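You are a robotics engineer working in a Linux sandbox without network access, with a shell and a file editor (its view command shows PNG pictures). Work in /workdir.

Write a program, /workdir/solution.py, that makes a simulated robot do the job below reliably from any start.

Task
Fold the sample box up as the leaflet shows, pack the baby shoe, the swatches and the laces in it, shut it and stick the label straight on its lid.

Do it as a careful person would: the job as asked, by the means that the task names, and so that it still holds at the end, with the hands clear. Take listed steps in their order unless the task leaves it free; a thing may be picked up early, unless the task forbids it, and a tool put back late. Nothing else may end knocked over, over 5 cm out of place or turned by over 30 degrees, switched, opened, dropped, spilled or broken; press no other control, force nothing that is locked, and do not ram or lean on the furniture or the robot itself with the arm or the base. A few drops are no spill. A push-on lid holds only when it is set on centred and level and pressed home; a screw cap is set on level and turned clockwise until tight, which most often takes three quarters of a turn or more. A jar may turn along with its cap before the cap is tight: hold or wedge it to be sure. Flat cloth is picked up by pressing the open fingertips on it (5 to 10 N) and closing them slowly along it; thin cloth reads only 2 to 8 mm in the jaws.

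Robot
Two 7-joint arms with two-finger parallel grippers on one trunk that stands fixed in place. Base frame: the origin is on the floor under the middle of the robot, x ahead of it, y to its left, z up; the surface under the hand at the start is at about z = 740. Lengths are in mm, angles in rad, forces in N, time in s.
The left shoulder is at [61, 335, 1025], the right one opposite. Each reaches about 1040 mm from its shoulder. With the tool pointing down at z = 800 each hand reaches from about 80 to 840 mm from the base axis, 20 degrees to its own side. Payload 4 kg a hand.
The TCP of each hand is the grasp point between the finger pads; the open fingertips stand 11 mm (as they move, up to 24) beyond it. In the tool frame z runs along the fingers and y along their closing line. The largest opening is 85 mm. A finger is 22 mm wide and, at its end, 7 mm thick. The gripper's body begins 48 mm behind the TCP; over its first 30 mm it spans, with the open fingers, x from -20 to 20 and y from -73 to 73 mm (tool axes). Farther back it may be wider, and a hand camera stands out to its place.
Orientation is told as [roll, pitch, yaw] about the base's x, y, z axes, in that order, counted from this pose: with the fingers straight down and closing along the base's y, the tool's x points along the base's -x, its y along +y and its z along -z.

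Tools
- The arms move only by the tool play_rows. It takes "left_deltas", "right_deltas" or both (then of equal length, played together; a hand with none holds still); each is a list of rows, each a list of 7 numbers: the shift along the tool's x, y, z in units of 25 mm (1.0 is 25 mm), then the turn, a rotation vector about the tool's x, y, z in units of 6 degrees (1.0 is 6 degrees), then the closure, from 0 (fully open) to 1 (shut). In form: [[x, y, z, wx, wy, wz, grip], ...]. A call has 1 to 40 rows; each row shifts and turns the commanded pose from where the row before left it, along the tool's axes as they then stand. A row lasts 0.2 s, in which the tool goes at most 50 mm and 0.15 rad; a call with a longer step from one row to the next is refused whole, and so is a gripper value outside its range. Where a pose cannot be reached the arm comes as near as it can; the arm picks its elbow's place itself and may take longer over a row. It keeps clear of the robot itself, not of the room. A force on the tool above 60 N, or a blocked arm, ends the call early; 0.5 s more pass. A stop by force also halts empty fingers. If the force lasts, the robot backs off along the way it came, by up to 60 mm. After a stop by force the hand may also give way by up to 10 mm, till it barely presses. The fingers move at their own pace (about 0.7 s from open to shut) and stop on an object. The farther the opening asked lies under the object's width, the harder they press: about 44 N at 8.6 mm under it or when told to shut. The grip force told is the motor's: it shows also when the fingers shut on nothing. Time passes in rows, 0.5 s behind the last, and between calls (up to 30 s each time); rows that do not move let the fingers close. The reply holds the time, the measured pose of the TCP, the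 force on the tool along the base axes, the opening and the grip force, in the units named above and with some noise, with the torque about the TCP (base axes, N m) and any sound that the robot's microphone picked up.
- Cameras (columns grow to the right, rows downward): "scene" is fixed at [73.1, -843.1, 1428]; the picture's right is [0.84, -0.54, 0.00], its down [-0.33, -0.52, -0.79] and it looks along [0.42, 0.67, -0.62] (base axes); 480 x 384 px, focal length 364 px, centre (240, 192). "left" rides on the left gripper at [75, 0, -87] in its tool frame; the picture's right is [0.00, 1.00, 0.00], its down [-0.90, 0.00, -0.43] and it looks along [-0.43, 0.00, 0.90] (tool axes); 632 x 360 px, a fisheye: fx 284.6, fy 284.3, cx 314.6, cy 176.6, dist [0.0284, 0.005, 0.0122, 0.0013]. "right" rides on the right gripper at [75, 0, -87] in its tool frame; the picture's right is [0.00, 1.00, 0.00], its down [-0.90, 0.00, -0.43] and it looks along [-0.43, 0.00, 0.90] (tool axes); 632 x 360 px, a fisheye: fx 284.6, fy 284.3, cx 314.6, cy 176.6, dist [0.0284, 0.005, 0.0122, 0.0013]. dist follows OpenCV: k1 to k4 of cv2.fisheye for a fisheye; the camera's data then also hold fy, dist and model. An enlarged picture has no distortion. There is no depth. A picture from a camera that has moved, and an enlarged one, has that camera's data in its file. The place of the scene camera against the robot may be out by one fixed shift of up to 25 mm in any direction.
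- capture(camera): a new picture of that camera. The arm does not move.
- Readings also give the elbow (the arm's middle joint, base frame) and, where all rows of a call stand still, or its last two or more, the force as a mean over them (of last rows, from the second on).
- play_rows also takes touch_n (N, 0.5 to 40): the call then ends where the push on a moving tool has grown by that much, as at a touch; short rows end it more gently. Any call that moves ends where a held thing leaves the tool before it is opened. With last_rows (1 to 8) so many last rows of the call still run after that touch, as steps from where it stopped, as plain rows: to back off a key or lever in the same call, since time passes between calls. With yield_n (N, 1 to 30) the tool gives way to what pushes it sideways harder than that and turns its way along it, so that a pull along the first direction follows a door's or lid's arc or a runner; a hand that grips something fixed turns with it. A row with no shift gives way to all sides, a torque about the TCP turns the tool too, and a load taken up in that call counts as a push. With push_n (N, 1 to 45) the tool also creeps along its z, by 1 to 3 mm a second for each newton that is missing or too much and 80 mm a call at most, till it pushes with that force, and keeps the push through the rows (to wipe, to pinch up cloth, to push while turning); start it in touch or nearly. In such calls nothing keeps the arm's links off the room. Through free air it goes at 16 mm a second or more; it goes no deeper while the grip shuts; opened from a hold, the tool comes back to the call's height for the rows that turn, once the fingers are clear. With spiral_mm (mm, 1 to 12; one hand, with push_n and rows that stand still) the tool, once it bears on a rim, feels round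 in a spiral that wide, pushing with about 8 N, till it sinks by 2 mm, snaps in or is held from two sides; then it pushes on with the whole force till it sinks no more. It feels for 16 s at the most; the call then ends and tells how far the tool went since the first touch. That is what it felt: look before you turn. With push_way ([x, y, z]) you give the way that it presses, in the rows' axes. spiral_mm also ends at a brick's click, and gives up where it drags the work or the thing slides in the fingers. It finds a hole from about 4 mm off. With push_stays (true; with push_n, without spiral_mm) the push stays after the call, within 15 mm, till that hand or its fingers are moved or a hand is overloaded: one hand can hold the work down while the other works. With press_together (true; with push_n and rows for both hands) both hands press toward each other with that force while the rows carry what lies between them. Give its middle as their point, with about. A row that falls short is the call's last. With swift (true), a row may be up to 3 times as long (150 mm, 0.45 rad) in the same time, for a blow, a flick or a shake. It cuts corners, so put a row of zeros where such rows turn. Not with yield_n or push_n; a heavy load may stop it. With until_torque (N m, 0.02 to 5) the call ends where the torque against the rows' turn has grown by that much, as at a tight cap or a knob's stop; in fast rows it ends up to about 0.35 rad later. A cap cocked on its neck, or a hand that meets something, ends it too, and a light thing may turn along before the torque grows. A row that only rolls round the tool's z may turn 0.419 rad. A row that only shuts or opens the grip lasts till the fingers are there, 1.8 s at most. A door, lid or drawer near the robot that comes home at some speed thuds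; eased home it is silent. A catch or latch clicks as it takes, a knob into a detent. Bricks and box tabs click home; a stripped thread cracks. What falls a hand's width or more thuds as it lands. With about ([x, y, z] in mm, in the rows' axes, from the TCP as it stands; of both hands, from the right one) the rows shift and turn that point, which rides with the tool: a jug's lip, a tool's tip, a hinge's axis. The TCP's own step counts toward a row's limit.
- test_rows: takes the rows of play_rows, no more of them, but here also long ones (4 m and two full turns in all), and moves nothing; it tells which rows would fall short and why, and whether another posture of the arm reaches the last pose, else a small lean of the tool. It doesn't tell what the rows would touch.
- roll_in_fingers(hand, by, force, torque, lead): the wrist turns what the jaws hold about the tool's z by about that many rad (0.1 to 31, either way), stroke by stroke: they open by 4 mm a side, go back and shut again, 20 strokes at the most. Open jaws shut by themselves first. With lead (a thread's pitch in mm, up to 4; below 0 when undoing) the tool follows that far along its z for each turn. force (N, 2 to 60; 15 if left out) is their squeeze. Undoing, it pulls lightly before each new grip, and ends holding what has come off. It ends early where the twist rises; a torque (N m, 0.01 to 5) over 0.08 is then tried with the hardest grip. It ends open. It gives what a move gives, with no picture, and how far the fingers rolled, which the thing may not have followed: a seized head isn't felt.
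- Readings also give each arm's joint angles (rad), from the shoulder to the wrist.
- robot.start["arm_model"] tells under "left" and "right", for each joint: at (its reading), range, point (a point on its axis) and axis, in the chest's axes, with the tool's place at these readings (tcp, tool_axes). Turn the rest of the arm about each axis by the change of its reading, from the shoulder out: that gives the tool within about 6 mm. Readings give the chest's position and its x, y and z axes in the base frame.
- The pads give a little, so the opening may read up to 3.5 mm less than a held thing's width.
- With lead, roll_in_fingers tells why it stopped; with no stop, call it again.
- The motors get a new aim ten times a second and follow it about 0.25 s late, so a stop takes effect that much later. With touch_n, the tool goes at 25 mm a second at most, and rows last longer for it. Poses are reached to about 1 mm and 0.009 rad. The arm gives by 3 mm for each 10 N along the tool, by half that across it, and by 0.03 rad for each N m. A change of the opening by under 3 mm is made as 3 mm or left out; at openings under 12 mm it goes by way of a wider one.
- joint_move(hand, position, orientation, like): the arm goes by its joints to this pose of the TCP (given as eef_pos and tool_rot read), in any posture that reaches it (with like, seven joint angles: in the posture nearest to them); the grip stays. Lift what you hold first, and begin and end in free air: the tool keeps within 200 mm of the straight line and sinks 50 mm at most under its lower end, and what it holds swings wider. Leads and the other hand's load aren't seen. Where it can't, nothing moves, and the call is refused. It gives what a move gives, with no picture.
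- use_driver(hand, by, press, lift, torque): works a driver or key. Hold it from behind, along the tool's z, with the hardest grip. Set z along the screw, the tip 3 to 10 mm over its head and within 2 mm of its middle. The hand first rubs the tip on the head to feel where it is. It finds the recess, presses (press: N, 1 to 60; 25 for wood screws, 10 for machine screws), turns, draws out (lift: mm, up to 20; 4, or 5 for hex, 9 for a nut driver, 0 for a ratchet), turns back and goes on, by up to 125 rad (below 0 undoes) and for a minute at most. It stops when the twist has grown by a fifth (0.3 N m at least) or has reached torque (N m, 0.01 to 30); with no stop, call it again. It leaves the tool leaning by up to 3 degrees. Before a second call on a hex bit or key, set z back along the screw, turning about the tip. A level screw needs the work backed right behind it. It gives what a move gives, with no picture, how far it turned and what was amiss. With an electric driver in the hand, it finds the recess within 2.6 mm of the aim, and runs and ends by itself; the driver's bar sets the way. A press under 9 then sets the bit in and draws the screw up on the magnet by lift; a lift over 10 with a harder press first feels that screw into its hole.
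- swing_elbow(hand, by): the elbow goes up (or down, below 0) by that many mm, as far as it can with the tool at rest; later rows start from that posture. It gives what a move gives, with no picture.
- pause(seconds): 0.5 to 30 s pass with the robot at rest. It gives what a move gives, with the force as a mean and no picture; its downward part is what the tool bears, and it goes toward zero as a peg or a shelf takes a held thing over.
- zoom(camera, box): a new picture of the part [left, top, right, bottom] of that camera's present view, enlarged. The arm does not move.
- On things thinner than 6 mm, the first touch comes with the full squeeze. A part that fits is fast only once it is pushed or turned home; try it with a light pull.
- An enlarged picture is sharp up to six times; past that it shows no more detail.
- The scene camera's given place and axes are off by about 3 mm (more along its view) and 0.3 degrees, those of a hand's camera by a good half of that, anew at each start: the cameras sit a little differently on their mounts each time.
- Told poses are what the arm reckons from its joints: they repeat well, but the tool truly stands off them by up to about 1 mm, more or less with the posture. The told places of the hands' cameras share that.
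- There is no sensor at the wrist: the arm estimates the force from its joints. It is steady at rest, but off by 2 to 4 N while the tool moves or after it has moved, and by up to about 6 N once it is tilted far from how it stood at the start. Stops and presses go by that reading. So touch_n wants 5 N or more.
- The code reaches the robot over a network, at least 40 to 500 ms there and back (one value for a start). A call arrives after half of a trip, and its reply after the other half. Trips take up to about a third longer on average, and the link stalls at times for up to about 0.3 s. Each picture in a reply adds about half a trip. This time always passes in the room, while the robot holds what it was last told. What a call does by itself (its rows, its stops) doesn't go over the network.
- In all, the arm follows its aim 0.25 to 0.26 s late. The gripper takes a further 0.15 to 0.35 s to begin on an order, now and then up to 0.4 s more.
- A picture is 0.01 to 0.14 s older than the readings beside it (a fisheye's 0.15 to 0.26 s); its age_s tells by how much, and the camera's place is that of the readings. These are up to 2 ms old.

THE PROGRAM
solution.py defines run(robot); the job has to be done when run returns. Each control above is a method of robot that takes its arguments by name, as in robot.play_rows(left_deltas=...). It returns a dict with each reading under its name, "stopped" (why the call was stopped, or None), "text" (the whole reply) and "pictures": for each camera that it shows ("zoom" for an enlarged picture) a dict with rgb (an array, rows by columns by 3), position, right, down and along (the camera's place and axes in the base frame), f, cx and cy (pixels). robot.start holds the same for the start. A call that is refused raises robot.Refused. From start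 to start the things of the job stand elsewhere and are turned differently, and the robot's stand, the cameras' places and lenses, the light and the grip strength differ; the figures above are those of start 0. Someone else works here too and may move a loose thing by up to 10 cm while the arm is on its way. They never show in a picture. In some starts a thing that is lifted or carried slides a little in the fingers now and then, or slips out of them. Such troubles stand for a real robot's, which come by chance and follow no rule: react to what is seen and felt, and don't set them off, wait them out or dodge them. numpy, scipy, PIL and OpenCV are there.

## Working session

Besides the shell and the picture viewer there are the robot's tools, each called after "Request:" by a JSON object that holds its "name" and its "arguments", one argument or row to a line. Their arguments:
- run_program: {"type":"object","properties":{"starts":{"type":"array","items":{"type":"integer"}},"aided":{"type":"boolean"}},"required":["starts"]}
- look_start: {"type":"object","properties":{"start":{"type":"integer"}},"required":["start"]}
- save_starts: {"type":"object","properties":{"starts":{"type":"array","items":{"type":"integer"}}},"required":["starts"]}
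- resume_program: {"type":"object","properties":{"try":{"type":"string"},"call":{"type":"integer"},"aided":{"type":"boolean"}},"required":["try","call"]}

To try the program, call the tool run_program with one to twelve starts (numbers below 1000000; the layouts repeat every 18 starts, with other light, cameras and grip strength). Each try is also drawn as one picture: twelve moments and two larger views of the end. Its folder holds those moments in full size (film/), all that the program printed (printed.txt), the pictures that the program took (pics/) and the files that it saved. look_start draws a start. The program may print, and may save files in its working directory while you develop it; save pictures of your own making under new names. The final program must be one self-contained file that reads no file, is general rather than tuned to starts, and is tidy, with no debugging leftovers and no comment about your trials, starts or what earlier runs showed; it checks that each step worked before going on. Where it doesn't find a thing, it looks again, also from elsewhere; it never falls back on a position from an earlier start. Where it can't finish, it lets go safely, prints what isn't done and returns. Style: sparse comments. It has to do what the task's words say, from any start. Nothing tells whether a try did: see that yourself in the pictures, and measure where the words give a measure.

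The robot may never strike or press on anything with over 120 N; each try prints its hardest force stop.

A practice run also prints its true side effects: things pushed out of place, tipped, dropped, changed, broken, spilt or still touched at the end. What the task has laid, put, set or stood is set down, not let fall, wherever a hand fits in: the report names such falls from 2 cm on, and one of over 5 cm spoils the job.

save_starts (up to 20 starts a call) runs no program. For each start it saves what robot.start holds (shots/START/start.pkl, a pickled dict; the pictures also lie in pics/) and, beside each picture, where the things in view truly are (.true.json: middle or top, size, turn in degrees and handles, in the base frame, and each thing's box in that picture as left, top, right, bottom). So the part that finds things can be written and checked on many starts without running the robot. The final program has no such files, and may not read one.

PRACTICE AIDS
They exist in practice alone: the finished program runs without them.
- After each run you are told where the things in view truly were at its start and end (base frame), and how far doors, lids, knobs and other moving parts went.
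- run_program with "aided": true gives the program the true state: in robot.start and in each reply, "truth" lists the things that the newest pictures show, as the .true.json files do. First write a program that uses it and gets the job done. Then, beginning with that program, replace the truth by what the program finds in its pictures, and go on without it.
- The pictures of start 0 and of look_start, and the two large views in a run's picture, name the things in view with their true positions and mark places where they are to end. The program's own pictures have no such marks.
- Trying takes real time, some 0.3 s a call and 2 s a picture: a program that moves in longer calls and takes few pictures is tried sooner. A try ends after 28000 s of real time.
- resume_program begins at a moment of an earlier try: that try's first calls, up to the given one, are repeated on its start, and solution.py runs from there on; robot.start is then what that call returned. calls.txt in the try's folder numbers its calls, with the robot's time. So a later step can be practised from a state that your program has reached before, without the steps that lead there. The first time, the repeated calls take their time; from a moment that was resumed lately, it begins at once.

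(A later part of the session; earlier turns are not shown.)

```bash
cd /workdir; cat dev/eye.py; cat dev/e17.py; cat dev/v2.py; cat dev/tools.py
```

```text
def ramp(x, a, b):
    return np.clip((x - a) / (b - a), 0, 1).astype(np.float32)


class View:
    """A hand camera's picture, balanced against the grey of the room, with a soft mask for each colour."""

    def __init__(self, pic, mount=np.zeros(6)):
        self.told = {k: np.array(v) if isinstance(v, list) else v for k, v in pic.items() if k != 'rgb'}
        self.remount(mount)
        rgb = cv2.GaussianBlur(np.asarray(pic['rgb'], np.float32), (0, 0), 0.6) + 4
        hi, lo = rgb.max(2), rgb.min(2)
        grey = (hi - lo < 0.22 * hi) & (hi > np.percentile(hi, 45))
        r, g, b = (rgb / (np.median(rgb[grey], 0) if grey.sum() > 500 else hi.mean())).transpose(2, 0, 1)
        warm, rosy = np.log(r / b), np.log(r / g)
        self.warm, self.light = warm.astype(np.float32), g.astype(np.float32)
        lit = ramp(g, 0.1, 0.16)
        self.mask = {
            'card': ramp(warm, 0.08, 0.32) * ramp(rosy - 0.55 * warm, 0.04, 0) * ramp(g, 0.15, 0.25),
            'pale': ramp(abs(warm), 0.32, 0.08) * ramp(g, 0.42, 0.58),
            'red': ramp(rosy, 0.2, 0.4) * ramp(rosy - 0.78 * warm, -0.02, 0.04) * lit,
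            'blue': ramp(-warm, 0.3, 0.6) * lit,
            'brown': ramp(warm, 0.12, 0.34) * ramp(rosy - 0.42 * warm, -0.02, 0.03) * ramp(rosy - 0.85 * warm, 0.03, -0.03) * ramp(g, 0.8, 0.6) * lit,
            'dark': ramp(g, 0.62, 0.45) * ramp(abs(warm + 0.15), 0.35, 0.25),
        }

    def remount(self, mount):
        """Corrects the camera's place by a shift (mm) and a turn (degrees) in its own axes."""
        axes = np.column_stack([self.told[k] for k in ('right', 'down', 'along')])
        self.at, self.axes = self.told['position'] + axes @ mount[:3], axes @ turn(mount[3:], 1)

    def pixel(self, P):
        c, (x, y, z) = self.told, np.moveaxis((np.asarray(P, float) - self.at) @ self.axes, -1, 0)
        r = np.maximum(np.hypot(x, y), 1e-9)
        t = np.minimum(np.arctan2(r, z), 1.5)
        s = t * np.polyval([*c['dist'][::-1], 1], t * t) / r
        return np.stack([c['cx'] + c['f'] * x * s, c['cy'] + c['fy'] * y * s], -1)

    @staticmethod
    def sample(image, uv):
        uv = (uv - PIXEL_MIDDLE).astype(np.float32)
        return cv2.remap(image, uv[..., 0], uv[..., 1], cv2.INTER_LINEAR)

    def plan(self, name, F, w, half, cell):
        """The mask as it lies on the level w above the table, in a square round the frame F."""
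        g = np.arange(-round(half / cell), round(half / cell) + 1) * cell
        return self.sample(self.mask[name], self.pixel(F.o + np.dstack(np.broadcast_arrays(g[:, None], g, w)) @ F.M.T))


PIXEL_MIDDLE = 0.5


def rect(u0, u1, v0, v1):
    return V((u0, v0), (u1, v0), (u1, v1), (u0, v1))


def mirrored(half):
    return V(*[(u, -v) for u, v in half], *half[::-1])


def stencil(polygon, rim, yaw, cell, n):
    """Weights that average over a polygon, or over a rim that wide round it."""
    fine = np.zeros((4 * n, 4 * n), np.uint8)
    points = (polygon @ rz(yaw)[:2, :2].T)[:, ::-1] * 4 / cell + 2 * n - 0.5
    cv2.fillPoly(fine, [np.round(points * 16).astype(np.int32)], 255, shift=4)
    if rim:
        fine = 255 * ((cv2.distanceTransform(255 - fine, cv2.DIST_L2, 3) < 4 * rim / cell) & (fine == 0)).astype(np.uint8)
    k = cv2.resize(fine, (n, n), interpolation=cv2.INTER_AREA).astype(np.float32)
    return k / k.sum()


def search(views, look, F, reach, yaws, cell, allowed=None):
    """The frame within `reach` of F at which the patches of `look` fit the views best, and its score (1 at most)."""
    w, patches = look
    n = 2 * math.ceil(max(np.linalg.norm(p, axis=1).max() + rim for _, p, rim, _ in patches) / cell) + 1
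    m = round(reach / cell)
    plans = {name: np.max([v.plan(name, F, w, (m + n // 2) * cell, cell) for v in views], 0) for name in {p[0] for p in patches}}
    g = np.arange(-m, m + 1) * cell
    places = F.o[:2] + np.dstack(np.broadcast_arrays(g[:, None], g)) @ F.M[:2, :2].T
    barred = 0 if allowed is None else 9.0 * ~allowed(places)
    best = (-9, F)
    for yaw in yaws:
        score = -barred
        for name, plan in plans.items():
            k = sum(weight * stencil(p, rim, yaw, cell, n) for colour, p, rim, weight in patches if colour == name)
            score = score + cv2.matchTemplate(plan, k, cv2.TM_CCORR)
        i = np.unravel_index(score.argmax(), score.shape)
        if score[i] > best[0]:
            best = (float(score[i]), Frame(*places[i], F.yaw + yaw))
    return best


def edge_marks(view, F, outline, low, high, inner, outer, reach, keep=None):
    """Where the silhouette of an upright prism shows: points of the model, their normals and places in the picture."""
    P, T = [], []
    eye = F.local(view.at)[:2]
    for a, b in zip(outline, np.roll(outline, -1, 0)):
        t, length = unit(b - a), np.linalg.norm(b - a)
        w = low if (eye - a) @ V(t[1], -t[0]) > 0 else high
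        for d in np.arange(4, length - 3, 4.0):
            if keep is None or keep(*(a + t * d)):
                P.append(V(*(a + t * d), w))
                T.append(V(*t, 0))
    P, T = np.array(P), np.array(T)
    world = F.o + P @ F.M.T
    uv = view.pixel(world)
    along = view.pixel(world + T @ F.M.T) - uv
    out = view.pixel(world + np.cross(T, (0, 0, 1)) @ F.M.T) - uv
    normal = along[:, ::-1] * (1, -1) / np.maximum(np.linalg.norm(along, axis=1), 1e-9)[:, None]
    scale = (normal * out).sum(1)
    normal *= np.sign(scale)[:, None]
    steps = np.arange(-30, 30.1, 0.5)
    line = uv[:, None] + normal[:, None] * steps[:, None]
    inside, outside = (view.sample(view.mask[name], line) for name in (inner, outer))
    k = np.r_[np.ones(6), np.zeros(9)][None].astype(np.float32) / 6
    fit = np.minimum(cv2.filter2D(inside, -1, k), cv2.filter2D(outside, -1, k[:, ::-1]))
    drop = cv2.filter2D(inside - outside, -1, V([1, 1, 1, 0, -1, -1, -1]) / 6)
    worth = (fit > 0.7) * drop * (abs(steps) < np.clip(reach * abs(scale), 2, 24)[:, None])
    i = np.clip(worth.argmax(1), 6, len(steps) - 7)
    good = (worth.max(1) > 0.2) & (abs(scale) > 0.25)
    rows, near = np.arange(len(i))[:, None], i[:, None] + np.arange(-5, 6)
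    signal = view.sample(view.warm if 'card' in (inner, outer) else view.light, line)[rows, near]
    slope = np.maximum(np.gradient(signal, axis=1) * np.sign(signal[:, -1:] - signal[:, :1]), 0) ** 2 + 1e-9
    shift = (slope * steps[near]).sum(1) / slope.sum(1)
    return P[good], normal[good], (uv + normal * shift[:, None])[good]


def misfit(view, F, marks):
    P, normal, uv = marks
    return ((view.pixel(F.o + P @ F.M.T) - uv) * normal).sum(1)


def moved(F, d):
    return Frame(*F.at(d[0], d[1], 0)[:2], F.yaw + d[2])


def fit_outline(views, F, shape, reach=10.0):
    """The frame near F whose outline lies on the edges seen, and how unsure it is (mm, mm, degrees)."""
    for r in (reach, max(reach / 3, 3), 2):
        marks = [edge_marks(v, F, *shape[:5], r, *shape[5:]) for v in views]
        errors = lambda d: np.concatenate([misfit(v, moved(F, d), m) for v, m in zip(views, marks)] + [d * (0.02, 0.02, 0.04)])
        fit = least_squares(errors, np.zeros(3), loss='cauchy', f_scale=max(0.6, r / 5))
        F = moved(F, fit.x)
    return F, 2 * np.sqrt(np.diag(np.linalg.inv(fit.jac.T @ fit.jac + 1e-6 * np.eye(3))))


BLANK = mirrored([(-131.5, 12), (-131, 86), (-127.5, 97), (-126.5, 124), (-113, 148.5), (-72, 148.5), (-65, 147), (-64, 160), (-59.5, 164),
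                  (-57, 232), (-48, 235), (-26, 235), (-20, 232.8), (20, 232.8), (26, 235), (48, 235), (57, 232), (59.5, 164), (64, 160), (65, 147),
                  (72, 148.5), (113, 148.5), (126.5, 124), (128, 94), (134, 86), (142, 103), (162, 124), (186, 140), (228, 140), (247, 85),
                  (258, 76), (298, 76), (311, 69), (316.5, 56)])


def run(robot):
    A = Arms(robot)
    T = {}
    def snap():
        for c in ('left', 'right'):
            T.update(truth(robot.capture(camera=c)))
    A.go({h: [V(500, h * 310, 1060, h * 270, 0, 0, 85)] for h in NAME}, speed=45, spin=8.4, wait=1)
    snap()
    B = Frame(*T['sample box']['centre'][:2], wrap(T['sample box']['yaw'] + 90))
    A.go({L: [B.pose(L, 50, 110, 230, 180, gap=85)], R: [B.pose(R, -20, 150, 230, 90, gap=85)]}, speed=45, spin=8.4, wait=1)
    snap()

    def over(h, t, along, middle, w=140):
        yaw = h * middle + wrap(along - h * middle, 180)
        return V(*(V(*t['centre'][:2]) + 45 * cs(yaw)), TABLE + w, yaw, 0, 0, 85)
    for r, l in ((over(R, T['baby shoe'], T['baby shoe']['yaw'] + 90, 180), over(L, T['laces'], T['laces']['yaw'] - 90, 70)),
                 (over(R, T['swatches'], T['swatches']['yaw'], 70), over(L, T['label'], T['label']['yaw'] + 90, 0, 190))):
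        A.go({R: [raised(r, 40), r], L: [raised(l, 40), l]}, speed=45, spin=8.4, wait=1)
        snap()
    import json
    json.dump(T, open('truth.json', 'w'))
from lay import *
exec(open('/workdir/dev/eye.py').read())
import time
S=list(range(18))+[30,32,50,68]
res={}
E=[]
for s in S:
    T=things(s); B=Frame(*T['sample box']['centre'][:2],wrap(T['sample box']['yaw']+90))
    vs=[View(load('/workdir/shots/%d/pics/000_%s'%(s,c))) for c in ('left','right')]
    t=time.time()
    sc,F=search(vs,(2,[('card',BLANK,0,1),('card',BLANK,25,-1)]),Frame(450,0,0),250,range(-60,61,3),5)
    t1=time.time()-t
    out='%2d %.2f %.1fs'%(s,sc,t1)
    for v in ([vs[0]],[vs[1]],vs):
        G,u=fit_outline(v,F,(BLANK,0,CARD,'card','pale'),14)
        e=[*B.local(G.o)[:2],G.yaw-B.yaw]; out+='  %5.1f %5.1f %5.1f (%.1f)'%(*e,u.max())
        if len(v)==1:
            m=edge_marks(v[0],G,BLANK,0,CARD,'card','pale',4); r=misfit(v[0],G,m)
            d=np.linalg.norm(G.o+m[0]@G.M.T-v[0].at,axis=1)/285
            for p,x in zip(m[0],r*d): res.setdefault((round(p[0]),round(abs(p[1]))),[]).append(-x)
        else: E.append(e)
    print(out,'%.1f'%(time.time()-t-t1))
print(np.mean(E,0),np.std(E,0))
k=sorted(res,key=lambda p:math.atan2(p[1],p[0]-60))
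print(' '.join('%d,%d:%.1f'%(*p,np.median(res[p])) for p in k[::3]))
import sys,json,pickle,glob
sys.path.insert(0,'/workdir/dev')
from core import *
exec(open('/workdir/dev/cam.py').read())
from PIL import Image, ImageDraw
def load(f):
    f=f[:-4] if f.endswith('.png') else f
    p=json.load(open(f+'.json')); p['rgb']=np.array(Image.open(f+'.png').convert('RGB'))
    for k in ('position','right','down','along'): p[k]=np.array(p[k])
    return p
def plane(pic,o,ex,ey,xr,yr,s):
    xs=np.arange(xr[0],xr[1],1/s); ys=np.arange(yr[0],yr[1],1/s)
    X,Y=np.meshgrid(xs,ys)
    P=np.asarray(o)+X[...,None]*np.asarray(ex)+Y[...,None]*np.asarray(ey)
    uv=project(pic,P).astype(np.float32)
    return cv2.remap(pic['rgb'],uv[...,0]-.5,uv[...,1]-.5,cv2.INTER_CUBIC)
def grid(img,xr,yr,s,step=20):
    im=Image.fromarray(img); d=ImageDraw.Draw(im,'RGBA')
    for x in range(int(np.ceil(xr[0]/step))*step,int(xr[1]),step):
        d.line([((x-xr[0])*s,0),((x-xr[0])*s,im.height)],fill=(0,0,255,50)); d.text(((x-xr[0])*s+1,0),str(x),fill=(255,0,0))
    for y in range(int(np.ceil(yr[0]/step))*step,int(yr[1]),step):
        d.line([(0,(y-yr[0])*s),(im.width,(y-yr[0])*s)],fill=(0,0,255,50)); d.text((0,(y-yr[0])*s+1),str(y),fill=(255,0,0))
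    return im
```

```bash
cd /workdir; cat dev/pack.py dev/r3.py; cat dev/label.py dev/r6.py; cat dev/e9.py dev/r1.py
```

```text
# ---------------------------------------------------------------- packing
def upright(p, w, yaw, gap):
    return V(p[0], p[1], TABLE + w, yaw, 0, 0, gap)


def lane(B, h, yaw, gap):
    return B.pose(h, -20, 250, 140, yaw, gap=gap)


def pick(A, B, h, p, along, w, gap, middle):
    yaw = h * middle + wrap(along - h * middle, 180)
    at = upright(p, w, yaw, gap)
    A.move(h, raised(at, 140 - w), raised(at, 50), speed=45)
    A.settle(h)
    A.move(h, at, speed=20)
    A.move(h, shifted(at, gap=0), wait=3)
    log(A, 'gripped', [h])
    A.move(h, raised(A.aim[h], 140 - w), speed=25)
    log(A, 'lifted', [h])


def stow(A, B, h, yaw, v, w, u0, u1, lean):
    gap = min(85, A.width(h) + 9)
    P = lambda u, dw, gap=0.0: backed(B.pose(h, u, v, CARD + w, yaw, lean, 0, gap), dw)
    A.move(h, lane(B, h, yaw, 0), P(u0, 120), P(u0, 75))
    A.move(h, P(u0, 12), speed=15)
    A.move(h, P(u0, 2), P(u1, 2), speed=6)
    log(A, 'slid', [h], B)
    A.move(h, P(u1, 0), speed=6)
    A.move(h, P(u1, 0, gap), wait=2)
    A.move(h, P(u1, 120, gap), speed=20)
    log(A, 'out', [h], B)


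def steady_tray(A, B):
    q = B.pose(L, -10, 81, 75.8, 0, 0, 45)
    A.move(L, raised(q, 40), raised(q, 8))
    press(A, L, q, 10)
    log(A, 'steady', [L], B)


# ---------------------------------------------------------------- shutting
def lid_axes(bend):
    c, s = cs(bend)
    return V(-s, 0, c), V(-c, 0, -s)


def top_grip(B, h, bend, gap, v=-40.0):
    """Jaws across the tuck flap, on the other hand's half."""
    u, _, w = V(64, 0, 69.7) + 140 * lid_axes(bend)[0]
    return B.pose(h, u, v, w, 270, 0, 24, gap)


def wing_grip(B, s, bend, out, ahead, gap, station=92.0):
    """Jaws across the lid from its side; `out` and `ahead` place the front fingertip from the wing's crease."""
    (e, n), v = lid_axes(bend), V(0, 1, 0)
    c, sn = cs(68)
    tip = V(64, 82 + out, 69.7) + station * e + (ahead - gap / 2) * n
    return B.grip(s, tip, c * e + sn * v, c * v - sn * e, gap, 270)


def fold_wing(A, B, s, rest):
    A.go({-s: [shifted(top_grip(B, -s, rest, 75, 115), B.M @ V(12, 0, 0))], s: [wing_grip(B, s, 0, 100, 0, 44)]})
    A.move(-s, shifted(top_grip(B, -s, rest, 75), B.M @ V(12, 0, 0)), speed=25)
    A.move(-s, top_grip(B, -s, rest, 0), wait=3)
    log(A, 'top', [-s], B)
    A.move(-s, *(raised(top_grip(B, -s, a, 0), -3) for a in span(rest, 0, 10)), speed=15)
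    bear(A, -s, 12)
    log(A, 'upright', [-s], B)
    A.move(s, wing_grip(B, s, 0, 85, -26, 44), wing_grip(B, s, 0, 36, -24, 44), speed=25)
    way = [wing_grip(B, s, 0, *p, 44) for p in ((36, 0), (28, 18), (14, 29), (0, 33), (-13, 30), (-23, 23))]
    A.move(s, *way[:2], speed=12)
    log(A, 'wing 45', [s, -s], B)
    A.move(s, *way[2:4], speed=12)
    log(A, 'wing 90', [s, -s], B)
    A.move(s, *way[4:], speed=12)
    log(A, 'wing 135', [s, -s], B)
    A.move(s, wing_grip(B, s, 0, -22, 12, 22), wing_grip(B, s, 0, -20, 1, 0), speed=6, wait=6)
    log(A, 'wing flat', [s, -s], B)
    A.move(-s, top_grip(B, -s, 0, 30), wait=2)
    A.move(-s, raised(top_grip(B, -s, 0, 30, -10), 65), speed=25)
    survey(A, 'flat')


def tuck_pose(B, bend, fold, t=34.0, extra=0.0):
    (e, n), (d, inward) = lid_axes(bend), lid_axes(bend + fold)
    lean = -np.interp(bend + fold, (100, 170), (0, 14))
    x = lid_axes(90 - lean)[0]
    tip = V(64, -35, 69.7) + 123.7 * e + t * d - (1.4 + 10 * abs(inward @ x) - extra) * inward
    return B.pose(R, *tip, 180, lean, 8)


def things(A):
    T = {}
    for cam in ('scene', 'left', 'right'):
        T.update(truth(A.robot.capture(camera=cam)))
    return T


def where(A, B, tag):
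    T = things(A)
    print(tag, ' '.join('%s%s/%d/%d' % (n, np.round(B.local(T[n]['centre'])).astype(int).tolist(), T[n]['yaw'], T[n].get('tilt', -1)) for n in ('sample box', 'baby shoe', 'swatches', 'laces') if n in T))
    return T


def pack(A, B):
    A.move(L, B.pose(L, 28, 90, 110, 0, 0, 0, 30), B.pose(L, -10, 100, 130, 0, 0, 30))
    steady_tray(A, B)
    A.move(R, raised(A.aim[R], 0, 30), wait=2)
    A.move(R, B.pose(R, -10, 90, 140, gap=30), lane(B, R, 90, 70))
    T = things(A)
    shoe, sw, la = T['baby shoe'], T['swatches'], T['laces']
    toe = cs(shoe['yaw'] + 90)
    pick(A, B, R, V(*shoe['centre'][:2]) - 18 * toe, shoe['yaw'] + 90, 18, 70, 180)
    side = np.sign(cs(A.aim[R][3]) @ toe)
    stow(A, B, R, 270, 18 * side, 23, 21, 21, -14)
    where(A, B, 'shoe')
    A.move(R, lane(B, R, 270, 85))
    pick(A, B, R, sw['centre'], sw['yaw'], 3, 85, 70)
    stow(A, B, R, 0, 3, 3, -28, -8, 0)
    where(A, B, 'swatches')
    A.go({R: [lane(B, R, 200, 85)], L: [raised(A.aim[L], 50), lane(B, L, 90, 85)]})
    pick(A, B, L, la['centre'], la['yaw'] - 90, 3, 85, 70)
    B = true_frame(A)
    stow(A, B, L, 0, 0, 4, -46, -40, 6)
    where(A, B, 'laces')
    A.move(L, B.pose(L, -20, 200, 200, 120, gap=70), B.pose(L, 0, 200, 220, 240, 0, 24, 70))


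def shut(A, B):
    T = survey(A, 'packed')
    fold_wing(A, B, R, T.get('sample box lid', {}).get('now', -24))
    A.move(L, B.pose(L, 64, 220, 250, 270, 0, 40, 44))
    A.move(R, wing_grip(B, R, 0, -20, 22, 44), wait=2)
    A.move(R, wing_grip(B, R, 0, 70, 22, 44), speed=15)
    T = survey(A, 'right free')
    B = true_frame(A)
    fold_wing(A, B, L, T.get('sample box lid', {}).get('now', -12))
    hold = lambda a, gap=0: raised(wing_grip(B, L, a, -20, 1 + gap / 2, gap), -3)
    A.go({L: [hold(a) for a in (0, 14, 28)], R: [raised(tuck_pose(B, 28, 0, extra=-15), 70)]}, speed=30)
    A.move(R, tuck_pose(B, 28, 0, extra=-12))
    log(A, 'at tuck', [L, R], B)
    for f0, f1 in ((0, 60), (60, 105)):
        A.move(R, *(tuck_pose(B, 28, f, extra=f / 25) for f in span(f0, f1, 15)), speed=12)
        log(A, 'tuck', [L, R], B)
    for b0, b1 in ((28, 45), (45, 58), (58, 66)):
        A.go({L: [hold(a) for a in span(b0, b1, 8)], R: [tuck_pose(B, a, 105, extra=5) for a in span(b0, b1, 8)]}, speed=8, abreast=True)
        log(A, 'lid %d' % b1, [L, R], B)
        survey(A)
    top = lambda a, d=0.0: B.pose(R, *(V(64, 0, 69.7) + 100 * lid_axes(a)[0] + V(0, 0, 1.6 + 10 * abs(cs(a)[0]) + d)), 180, 0, 8)
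    off = tuck_pose(B, 66, 105, extra=-14)
    A.move(R, off, raised(off, 55), top(66, 25), top(66), speed=20)
    log(A, 'on lid', [L, R], B)
    A.move(L, hold(66, 12), wait=2)
    A.move(L, backed(A.aim[L], 70), speed=12)
    survey(A, 'left free')
    A.move(R, top(75), top(83), top(90, -4), speed=6, wait=4)
    log(A, 'shut', [R], B)
    survey(A, 'pressed')
    A.move(R, top(90, 25), speed=5)
    A.move(R, top(90, 100))
    A.pause(5)
    survey(A, 'end')
    where(A, B, 'end')


def run(robot):
    A = Arms(robot)
    pack(A, true_frame(A))
    shut(A, true_frame(A))


# ---------------------------------------------------------------- label
LID = 68.6


def label_grip(G, psi, u, v, w, slope=0.0, roll=0.0, gap=0.0):
    """Jaws across the label's near left corner, coming in `psi` degrees from the left of straight ahead."""
    M = turn((1, 0, 0), roll) @ turn((0, 1, 0), slope)
    c, s = cs(psi)
    return G.grip(L, V(u, v, w), M @ V(-c, s, 0), M @ V(s, c, 0), gap, 220)


def reach(h, q):
    return np.linalg.norm(backed(q, 333)[:3] - (60, h * 332, 1025))


def label_angle(G):
    return next((psi for psi in range(80, 25, -5) if reach(L, label_grip(G, psi, -40, 38, 75)) < 640), 25)


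def fetch_label(A, G, psi):
    u = -31 - 11 * cs(psi)[1]
    P = lambda dw=0.0, gap=0.0: label_grip(G, psi, u, 38, 75.2 + dw, gap=gap)
    peeled = lambda d: label_grip(G, psi, u, 38 - d * d / 100, 75.2 + d, 0, math.degrees(math.asin(d / 45)))
    A.move(L, backed(P(90, 18), 50), backed(P(0, 18), 50))
    A.move(L, P(0, 18), speed=15)
    A.move(L, P(), wait=3)
    log(A, 'pinch %s %s' % (np.degrees(A.read(L, 'joint angles')).round(), A.read(L, 'elbow')), [L], G)
    A.move(L, *map(peeled, (4, 8, 12, 16)), speed=1.5, wait=2)
    log(A, 'lift', [L], G)
    A.move(L, P(40), P(110), speed=10)
    log(A, 'up', [L], G)
    return u


def dab(A, q, n):
    return [raised(q, 5), pushing(R, q, (0, 0, -n)), pushing(R, q, (0, 0, -n)), raised(q, 5)]


def shot(A, cam, P, r):
    res = A.robot.capture(camera=cam)
    pic = res['pictures'][cam]
    pic = {k: (np.array(v) if isinstance(v, list) else v) for k, v in pic.items()}
    c = project(pic, P)
    H, W = pic['rgb'].shape[:2]
    d = r / np.linalg.norm(P - pic['position']) * pic['f']
    try:
        A.robot.zoom(camera=cam, box=[float(max(0, c[0] - d)), float(max(0, c[1] - d)), float(min(W, c[0] + d)), float(min(H, c[1] + d))])
    except Exception as e:
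        print(e)
    return truth(res)



def run(robot):
    A = Arms(robot)
    B = Frame(460, 12, 0)
    G = Frame(623, 323, -4)
    psi = label_angle(G)
    watch = B.pose(R, 0, 130, 170, 90, 0, 30, 40)
    A.go({R: [raised(A.aim[R], 40), watch], L: [B.pose(L, -20, 250, 200, 240, 0, 60, 18)]})
    u = fetch_label(A, G, psi)
    S = Frame(*B.at(2, -20, 0)[:2], B.yaw)

    def note(tag):
        t = shot(A, 'right', B.at(0, 0, LID + 10), 110)
        log(A, '%s %s %s' % (tag, 'label' in t and (np.round(S.local(t['label']['centre'])).astype(int).tolist(), t['label']['yaw'] + 90 - B.yaw, t['label']['tilt'], t['label']['foot_top_z']),
                             'sample box lid' in t and t['sample box lid']['centre']), [L, R], S)

    S2 = Frame(*S.o[:2], S.yaw + 5)
    P = lambda du, w, slope=35, gap=0.0: label_grip(S2, psi, u + du, 38, LID + w, slope, 0, gap)
    A.move(L, P(10, 110, 0), speed=30)
    note('over')
    A.move(L, P(12, 70, 20), speed=20)
    note('hang')
    A.move(L, P(12, 52, 30), P(9, 38), P(6, 28), speed=6)
    note('laid')
    tack = lambda u, v: S.pose(R, u, -v, LID + 2.5, 90, 0, 15)
    A.move(R, raised(tack(34, -34), 30))
    A.move(R, *dab(A, tack(34, -34), 10), *dab(A, tack(34, 0), 10), *dab(A, tack(34, 36), 10), speed=6)
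    A.move(R, raised(tack(34, 36), 30), watch)
    note('tacked')
    A.move(L, P(2, 28), speed=3, wait=2)
    note('pulled')
    A.move(L, P(6, 28), speed=3, wait=2)
    q = tack(12, 12)
    A.move(R, raised(q, 30), raised(q, 10))
    press(A, R, q, 15)
    note('held')
    A.move(L, P(6, 31, gap=10), wait=2)
    note('open')
    for d in (10, 20, 40):
        A.move(L, backed(P(6, 31, gap=10), d), speed=3, wait=1)
        note('back %d' % d)
    A.move(L, backed(P(6, 31, gap=10), 120))
    A.move(R, raised(q, 30), watch)
    note('free')
    way = [p for v in (-38, -13, 13, 38) for u in (14, 0, -14) for p in dab(A, S.pose(R, u, -v, LID, 90, gap=40), 12)]
    A.move(R, raised(way[0], 30))
    A.move(R, *way, speed=10)
    A.move(R, raised(way[-1], 30), watch)
    note('end')


def run(robot):
    A = Arms(robot)
    B = true_frame(A)
    D = true_landing(A, B)
    h = raise_front(A, B)
    if A.width(h) < 1.5 and hasattr(robot, 'pause') and 'fake' not in str(type(robot)).lower():
        return
    raise_back(A, B, D, h)
    B = true_frame(A) if 'fake' not in str(type(robot)).lower() else D
    fold_ears(A, B, h)
    A.move(-h, raised(lid_grip(D, -h, 93, 0, -10), -8), speed=15)
    bear(A, -h, 18)
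    log(A, 'held', [-h], B)
    lift_side(A, B, h)
    roll_side(A, B, h)


def run(robot):
    A = Arms(robot)
    B = true_frame(A)
    see(A, 'right inner wall', 'right wall top', 'right outer wall')
    if not roll_side(A, B, R):
        return
    B = true_frame(A)
    A.move(R, B.pose(R, -10, 90, 48, 0, 0, 8, 30), B.pose(R, -10, 90, 48, 0, 0, 0, 30))
    A.move(R, wall_grip(B, R), wait=3)
    bear(A, R, 20)
    log(A, 'wall held', [R, L], B)
    A.move(L, raised(A.aim[L], 9))
    A.settle(L)
    A.move(L, *(lid_grip(B, L, 88, 0, b) for b in (-20, -35, -50)), speed=20, wait=8)
    log(A, 'lid back', [L], B)
    A.move(L, lid_grip(B, L, 88, 0, -25), lid_grip(B, L, 88, 50, -25), backed(lid_grip(B, L, 88, 50, -25), 100))
    survey(A, 'lid free')
    B = true_frame(A)
    fold_ears(A, B, L)
    lift_side(A, B, L)
    roll_side(A, B, L)
```

```bash
cd /workdir; cat dev/dbg.py dev/aid.py dev/lay.py dev/cam.py dev/mont.py dev/fake.py dev/kin.py dev/mk.sh; ls runs/042_start9/pics; cat runs/042_start9/truth.json | head -c 1500
```

```text
SHORT = {'front wall': 'F', 'back wall': 'B', 'lid': 'Lid', 'tuck flap': 'T', 'left front ear': 'LFe', 'left back ear': 'LBe',
         'right front ear': 'RFe', 'right back ear': 'RBe', 'left outer wall': 'LO', 'left wall top': 'LT', 'left inner wall': 'LI',
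         'right outer wall': 'RO', 'right wall top': 'RT', 'right inner wall': 'RI', 'left lid wing': 'LW', 'right lid wing': 'RW'}
SEEN = {}


def truth(r):
    return {t['name']: t for t in r.get('truth', [])}


def true_frame(A):
    b = truth(A.last).get('sample box') or truth(A.robot.capture(camera='scene'))['sample box']
    return Frame(*b['centre'][:2], wrap(b['yaw'] + 90))


def see(A, *names):
    best = None
    for cam in ('left', 'right', 'scene'):
        T = truth(A.robot.capture(camera=cam))
        if all('sample box ' + n in T for n in names):
            return
    print('not listed', names)


def survey(A, tag=''):
    T = {}
    for cam in ('scene', 'left', 'right'):
        T.update(truth(A.robot.capture(camera=cam)))
    print(tag, 'ALL', ' '.join('%s%.0f' % (v, T['sample box ' + k]['now']) if 'sample box ' + k in T else v + '?' for k, v in SHORT.items()))
    return T


def log(A, tag='', hands=(), B=None):
    T = truth(A.last)
    s = '%s t%.0f' % (tag, A.last['t'])
    for h in hands:
        p, f = A.pose(h)[:3], A.force(h)
        d = A.aim[h][:3] - p
        if B is not None:
            p, f, d = B.local(p), f @ B.M, d @ B.M
        s += ' %s[%.1f %.1f %.1f] d[%.0f %.0f %.0f] f[%.0f %.0f %.0f]' % (NAME[h][0], *p, *d, *f)
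        if A.width(h) > 1:
            s += ' w%.0f' % A.width(h)
    if 'sample box' in T:
        b = T['sample box']
        k = '%d,%d,%d,%d/%d' % (*b['centre'], wrap(b['yaw'] + 90), b['tilt'])
        if SEEN.get('box') != k:
            s += ' box' + k
        SEEN['box'] = k
    for k, v in SHORT.items():
        if 'sample box ' + k in T:
            a = T['sample box ' + k]['now']
            if abs(a - SEEN.get(k, 0)) > 0.9:
                s += ' %s%.0f' % (v, a)
                SEEN[k] = a
    if A.last['stopped']:
        s += ' STOP:' + ''
    for ln in A.last['text'].split('\n'):
        if ln and not ln.startswith(('t:', 'left_', 'right_', 'chest', 'left joints', 'right joints')):
            if SEEN.get(ln) is None or not ln.startswith(('stops so', 'hardest')):
                s += ' |' + ln[:260]
            SEEN[ln] = 1
    print(s)


EDGE = {514: 283, 467: 275, 400: 245, 384: 215, 404: 215, 510: 380, 490: 370, 369: 220, 387: 243, 373: 210, 495: 365, 408: 250,
        532: 283, 376: 215, 499: 305, 439: 305, 431: 283}


def true_landing(A, B):
    T = {}
    for cam in ('left', 'right', 'scene'):
        T.update(truth(A.robot.capture(camera=cam)))
    g = np.linspace(-0.5, 0.5, 9)
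    P = np.array([Frame(*t['centre'][:2], t['yaw']).at(t['size'][0] * i, t['size'][1] * j, 0)[:2] for n, t in T.items()
                  if 'size' in t and 'centre' in t and not n.startswith('sample') for i in g for j in g])
    edge = EDGE.get(int(B.o[0]), B.o[0] - 150)
    dist = lambda q, c, h: np.linalg.norm(np.maximum(abs(q - c) - h, 0), axis=-1).min()
    best = (-1e9,)
    for yaw in range(-20, 21, 5):
        for x in range(max(int(edge) + 85, 400), 481, 10):
            for y in range(-100, 121, 10):
                F = Frame(x, y, yaw)
                q = (P - F.o[:2]) @ F.M[:2, :2]
                d = min(dist(q, V(0, 0), V(66, 237)), dist(q, V(0, 255), V(30, 20)), dist(q, V(0, -255), V(30, 20)))
                best = max(best, (min(d, 30) - 0.6 * abs(yaw) - abs(y) / 30 - abs(x - 440) / 30, x, y, yaw, d))
    print('landing', np.round(best).tolist())
    return Frame(*best[1:4])
from tools import *
HALF=[(-131.5,0),(-131.5,90),(-129,90),(-126,124),(-112,149),(-66,149),(-65.5,161),(-61,161),(-59.5,234),(59.5,234),(61,161),(65.5,161),(66,149),(112,149),(126,124),(129,90),(137,84),(155,120),(188,141),(231,141),(249,83),(256,78),(300,78),(318,55),(318,0)]
OUT=HALF+[(u,-v) for u,v in HALF[::-1]]
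def things(s):
    T={}
    for c in ('scene','left','right'):
        for t in json.load(open('/workdir/shots/%d/pics/000_%s.true.json'%(s,c)))['things']: T[t['name']]=t
    return T
if __name__=='__main__':
  ims=[]
  for s in range(18):
    pic=load('/workdir/shots/%d/pics/000_scene'%s)
    sc=0.3
    img=plane(pic,(0,0,740),(0,-1,0),(-1,0,0),(-600,650),(-1000,-100),sc)
    im=Image.fromarray(img); d=ImageDraw.Draw(im)
    px=lambda x,y:((600-y)*sc,(1000-x)*sc)
    T=things(s)
    for n,t in T.items():
        if n=='sample box':
            F=Frame(*t['centre'][:2],wrap(t['yaw']+90))
            d.polygon([px(*F.at(u,v,0)[:2]) for u,v in OUT],outline=(255,0,255))
            d.text((2,2),'%d: %d,%d,%d'%(s,*t['centre'][:2],F.yaw),fill=(255,0,255))
        elif 'size' in t and 'centre' in t and not n.startswith('sample'):
            F=Frame(*t['centre'][:2],t['yaw']); a,b=t['size'][0]/2,t['size'][1]/2
            d.polygon([px(*F.at(u,v,0)[:2]) for u,v in ((a,b),(a,-b),(-a,-b),(-a,b))],outline=(0,200,0))
    for x in range(200,1000,200): d.line([px(x,600),px(x,560)],fill=(0,0,255))
    ims.append(im)
  w,h=ims[0].size
  W=Image.new('RGB',(w*4,h*5))
  for k,i in enumerate(ims): W.paste(i,(w*(k%4),h*(k//4)))
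  W.save('/workdir/tmp/a.png')


def project(pic, P):
    P = np.asarray(P, float) - pic['position']
    x, y, z = P @ pic['right'], P @ pic['down'], P @ pic['along']
    if pic.get('model') == 'fisheye':
        r = np.maximum(np.hypot(x, y), 1e-9)
        t = np.arctan2(r, z)
        k, t2 = pic['dist'], t * t
        s = t * (1 + t2 * (k[0] + t2 * (k[1] + t2 * (k[2] + t2 * k[3])))) / r
    else:
        s = 1 / np.maximum(z, 1e-6)
    return np.stack([pic['cx'] + pic['f'] * x * s, pic['cy'] + pic.get('fy', pic['f']) * y * s], -1)


def ray(pic, uv):
    uv = np.asarray(uv, float)
    x = (uv[..., 0] - pic['cx']) / pic['f']
    y = (uv[..., 1] - pic['cy']) / pic.get('fy', pic['f'])
    z = np.ones_like(x)
    if pic.get('model') == 'fisheye':
        d = np.maximum(np.hypot(x, y), 1e-9)
        t, k = d.copy(), pic['dist']
        for _ in range(12):
            t2 = t * t
            t = d / (1 + t2 * (k[0] + t2 * (k[1] + t2 * (k[2] + t2 * k[3]))))
        x, y, z = x / d * np.sin(t), y / d * np.sin(t), np.cos(t)
    d = x[..., None] * pic['right'] + y[..., None] * pic['down'] + z[..., None] * pic['along']
    return d / np.linalg.norm(d, axis=-1, keepdims=True)


def on_plane(pic, uv, z):
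    d, c = ray(pic, uv), np.asarray(pic['position'])
    return c + d * ((z - c[2]) / d[..., 2])[..., None]
import sys,glob
from PIL import Image, ImageDraw
def mont(fs,out,cols=2,scale=1.0):
    ims=[Image.open(f).convert('RGB') for f in fs]
    ims=[i.resize((int(i.width*scale),int(i.height*scale)),Image.LANCZOS) if scale!=1 else i for i in ims]
    w=max(i.width for i in ims);h=max(i.height for i in ims)
    rows=(len(ims)+cols-1)//cols
    W=Image.new('RGB',(w*cols,h*rows))
    for k,(i,f) in enumerate(zip(ims,fs)):
        ImageDraw.Draw(i).text((3,3),f.split('/')[-1][:-4],fill=(255,0,255))
        W.paste(i,(w*(k%cols),h*(k//cols)))
    W.save(out)
if __name__=='__main__':
    cols=int(sys.argv[1]); sc=float(sys.argv[2])
    mont(sys.argv[3:],'/workdir/tmp/a.png',cols,sc)
"""Kinematic stand-in for the robot: follows rows by IK, reports limits. usage: fake.py start..."""
import sys,pickle,json,importlib.util
sys.path.insert(0,'/workdir/dev')
from kin import *
from lay import things
import os
NEAR=int(os.environ.get('NEAR',45))
class Fake:
    class Refused(Exception): pass
    def __init__(s,n):
        s.start=pickle.load(open('/workdir/shots/%d/start.pkl'%n,'rb')); s.T=list(things(n).values()); s.start['truth']=s.T
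        s.K={h:Kin(h,s.start) for h in ('left','right')}; s.q={h:V(*s.start[h+'_joint angles']) for h in s.K}
        s.P={h:(V(*s.start[h+'_eef_pos']),Rot.from_euler('xyz',s.start[h+'_tool_rot']).as_matrix()@R0) for h in s.K}
        s.g={h:85. for h in s.K}; s.t=0; s.pref={h:q.copy() for h,q in s.q.items()}
    def reply(s,txt=''):
        r={'t':s.t,'stopped':None,'text':txt,'truth':s.T}
        for h in s.K:
            p,M=s.P[h]
            r.update({h+'_eef_pos':p,h+'_tool_rot':Rot.from_matrix(M@R0).as_euler('xyz'),h+'_wrist_force':[0,0,0],h+'_ft_torque':[0,0,0],h+'_gripper_width':s.g[h],h+'_joint angles':s.q[h]})
        return r
    def body(s,h):
        p,M,ax,pt=s.K[h].fk(s.q[h]); el,wr=pt[3],p-M[:,2]*309
        t=np.linspace(0,1,14)[:,None]
        P=np.vstack([el+(wr-el)*t,wr+(p-M[:,2]*95-wr)*t,p+M@V(75,0,-90),p+M@V(0,45,-60),p+M@V(0,-45,-60),p+M@V(0,0,-25),p+M@V(0,0,10)])
        return P,np.r_[np.full(28,45.),22,22,22,25,13]
    def play_rows(s,**kw):
        txt=[]; hs=[h for h in s.K if kw.get(h+'_deltas')]; n=len(kw[hs[0]+'_deltas']); worst={h:0 for h in hs}; lim={h:set() for h in hs}; near=(999,)
        for i in range(n):
            for h in hs:
                p,M=s.P[h]; r=V(*kw[h+'_deltas'][i]); k=3 if kw.get('swift') else 1
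                assert np.linalg.norm(r[:3])<=2.0*k and np.linalg.norm(r[3:6])*math.radians(6)<=0.15*k and 0<=r[6]<=1,r
                p=p+M@r[:3]*25; M=M@turn(r[3:6],6); s.g[h]=85*(1-r[6]); s.P[h]=(p,M)
                s.q[h],e,a=s.K[h].ik(p,M,s.q[h],1,15); worst[h]=max(worst[h],round(e+a*3))
                lim[h]|={i+1 for i in range(7) if min(abs(s.q[h][i]-s.K[h].lim[i]))<0.05}
            (P,r),(Q,u)=s.body('left'),s.body('right')
            d=np.linalg.norm(P[:,None]-Q[None],axis=-1)-r[:,None]-u[None]
            near=min(near,(int(d.min()),*map(int,np.unravel_index(d.argmin(),d.shape))))
        for h in hs:
            if worst[h]>2 or lim[h]: txt.append('%s SHORT %d lim%s q%s'%(h,worst[h],sorted(lim[h]),np.degrees(s.q[h]).astype(int)))
        if near[0]<NEAR: txt.append('NEAR%s'%(near,))
        s.t+=n*0.2+0.7
        if txt: print('[!!',*txt,end=']')
        return s.reply()
    def pause(s,seconds): s.t+=seconds; return s.reply()
    def capture(s,camera): return {"truth":s.T,"pictures":s.start.get("pictures")}
    def zoom(s,**k): return {}
if __name__=='__main__':
    for n in map(int,sys.argv[1:]):
        sp=importlib.util.spec_from_file_location('sol','/workdir/solution.py'); m=importlib.util.module_from_spec(sp); sp.loader.exec_module(m)
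        m.SEEN["back wall"]=80; m.log=lambda A,tag='',*a,**k:print(tag,end=';'); m.survey=lambda *a:None; m.see=lambda *a:None
        print('=== start',n); f=Fake(n); m.run(f); print('t',f.t)
import pickle,sys
sys.path.insert(0,'/workdir/dev')
from core import *
S0=pickle.load(open('/workdir/shots/0/start.pkl','rb'))
class Kin:
    def __init__(s,h,st=S0):
        m=st['arm_model'][h]; s.at=V(*m['at']); s.ax=np.array([unit(a) for a in m['axis']]); s.pt=np.array(m['point'])+V(*st['chest position'])
        s.tcp=V(*m['tcp'])+V(*st['chest position']); s.R=np.array(m['tool_axes']).T; s.lim=np.array(m['range'])
    def fk(s,q):
        R=np.eye(3); t=np.zeros(3); ax=[];pt=[]
        for i in range(7):
            a=R@s.ax[i]; p=R@s.pt[i]+t; ax.append(a); pt.append(p)
            Q=cv2.Rodrigues(a*(q[i]-s.at[i]))[0]
            R=Q@R; t=Q@(t-p)+p
        return R@s.tcp+t,R@s.R,np.array(ax),np.array(pt)
    def ik(s,p,R,q,pref=None,n=60):
        q=q.copy()
        for _ in range(n):
            P,Q,ax,pt=s.fk(q)
            e=np.r_[(p-P)/300,rotvec(R@Q.T)]
            J=np.r_[np.cross(ax,P-pt).T/300,ax.T]
            Ji=J.T@np.linalg.inv(J@J.T+1e-4*np.eye(6))
            dq=Ji@e
            if pref is not None:
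                up=np.r_[np.cross(ax[:3],pt[3]-pt[:3])[:,2]/420,0,0,0,0]
                m=0.35; g=np.maximum(0,s.lim[:,0]+m-q)-np.maximum(0,q-s.lim[:,1]+m)
                dq+=(np.eye(7)-np.linalg.pinv(J,1e-3)@J)@(up*0.02+g*0.2)*(1 if _<n-4 else 0)
            dq*=min(1,0.3/max(1e-9,abs(dq).max()))
            q=np.clip(q+dq,s.lim[:,0],s.lim[:,1])
            if abs(dq).max()<1e-4: break
        return q,np.linalg.norm(e[:3])*300,np.degrees(np.linalg.norm(e[3:]))
#!/bin/bash
cd /workdir; cat "$@" > solution.py; python3 -m py_compile solution.py
000_left.json
000_left.png
000_right.json
000_right.png
000_scene.json
000_scene.png
003_left.json
003_left.png
004_right.json
004_right.png
007_left.json
007_left.png
008_right.json
008_right.png
011_left.json
011_left.png
012_right.json
012_right.png
014_left.json
014_left.png
015_right.json
015_right.png
{"sample box": {"name": "sample box", "centre": [373.0, 96.0, 741.0], "size": [186.0, 128.0, 3.0], "yaw": -96.0, "tilt": 0, "foot_top_z": [740.0, 743.0]}, "baby shoe": {"name": "baby shoe", "centre": [266.0, -158.0, 762.0], "size": [51.0, 125.0, 44.0], "yaw": 166.0, "tilt": 0, "foot_top_z": [740.0, 784.0]}, "sample box inside": {"name": "sample box inside", "top": [377.0, 95.0, 743.0], "size": [142.0, 101.0], "yaw": -96.0}, "swatches": {"name": "swatches", "centre": [583.0, -207.0, 748.0], "size": [42.0, 66.0, 17.0], "yaw": -103.0, "tilt": 0, "foot_top_z": [740.0, 757.0]}, "laces": {"name": "laces", "centre": [298.0, 326.0, 749.0], "size": [76.0, 23.0, 18.0], "yaw": 101.0, "tilt": 0, "foot_top_z": [740.0, 757.0]}, "label": {"name": "label", "centre": [454.0, 423.0, 815.0], "size": [100.0, 92.0, 0.0], "yaw": -95.0, "tilt": 0, "foot_top_z": [814.0, 816.0]}, "label feeder": {"name": "label feeder", "centre": [491.0, 420.0, 777.0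], "size": [120.0, 118.0, 75.0], "yaw": -95.0, "tilt": 0, "foot_top_z": [740.0, 815.0]}, "football boot": {"name": "football boot", "centre": [433.0, -358.0, 775.0], "size": [97.0, 255.0, 70.0], "yaw": 90.0, "tilt": 180, "foot_top_z": [740.0, 810.0]}, "leaflet": {"name": "leaflet", "centre": [739.0, -275.0, 873.0], "size": [420.0, 193.0, 265.0], "yaw": -90.0, "tilt": 0, "foot_top_z": [740.0, 1005.0]}, "sample box left back ear": {"name": "sample box left back ear", "centre": [482.0, 204.0, 741.0], "handles": [[480.0, 228.0, 741.0]], "moves": "turns", "axi
```

```bash
cd /workdir; python3 dev/mont.py 3 0.8 runs/042_start9/pics/0{00,03,07,11,14}_left.png runs/042_start9/pics/0{00,04,08,12,15}_right.png runs/042_start9/pics/000_scene.png
```

```text
(no output)
```

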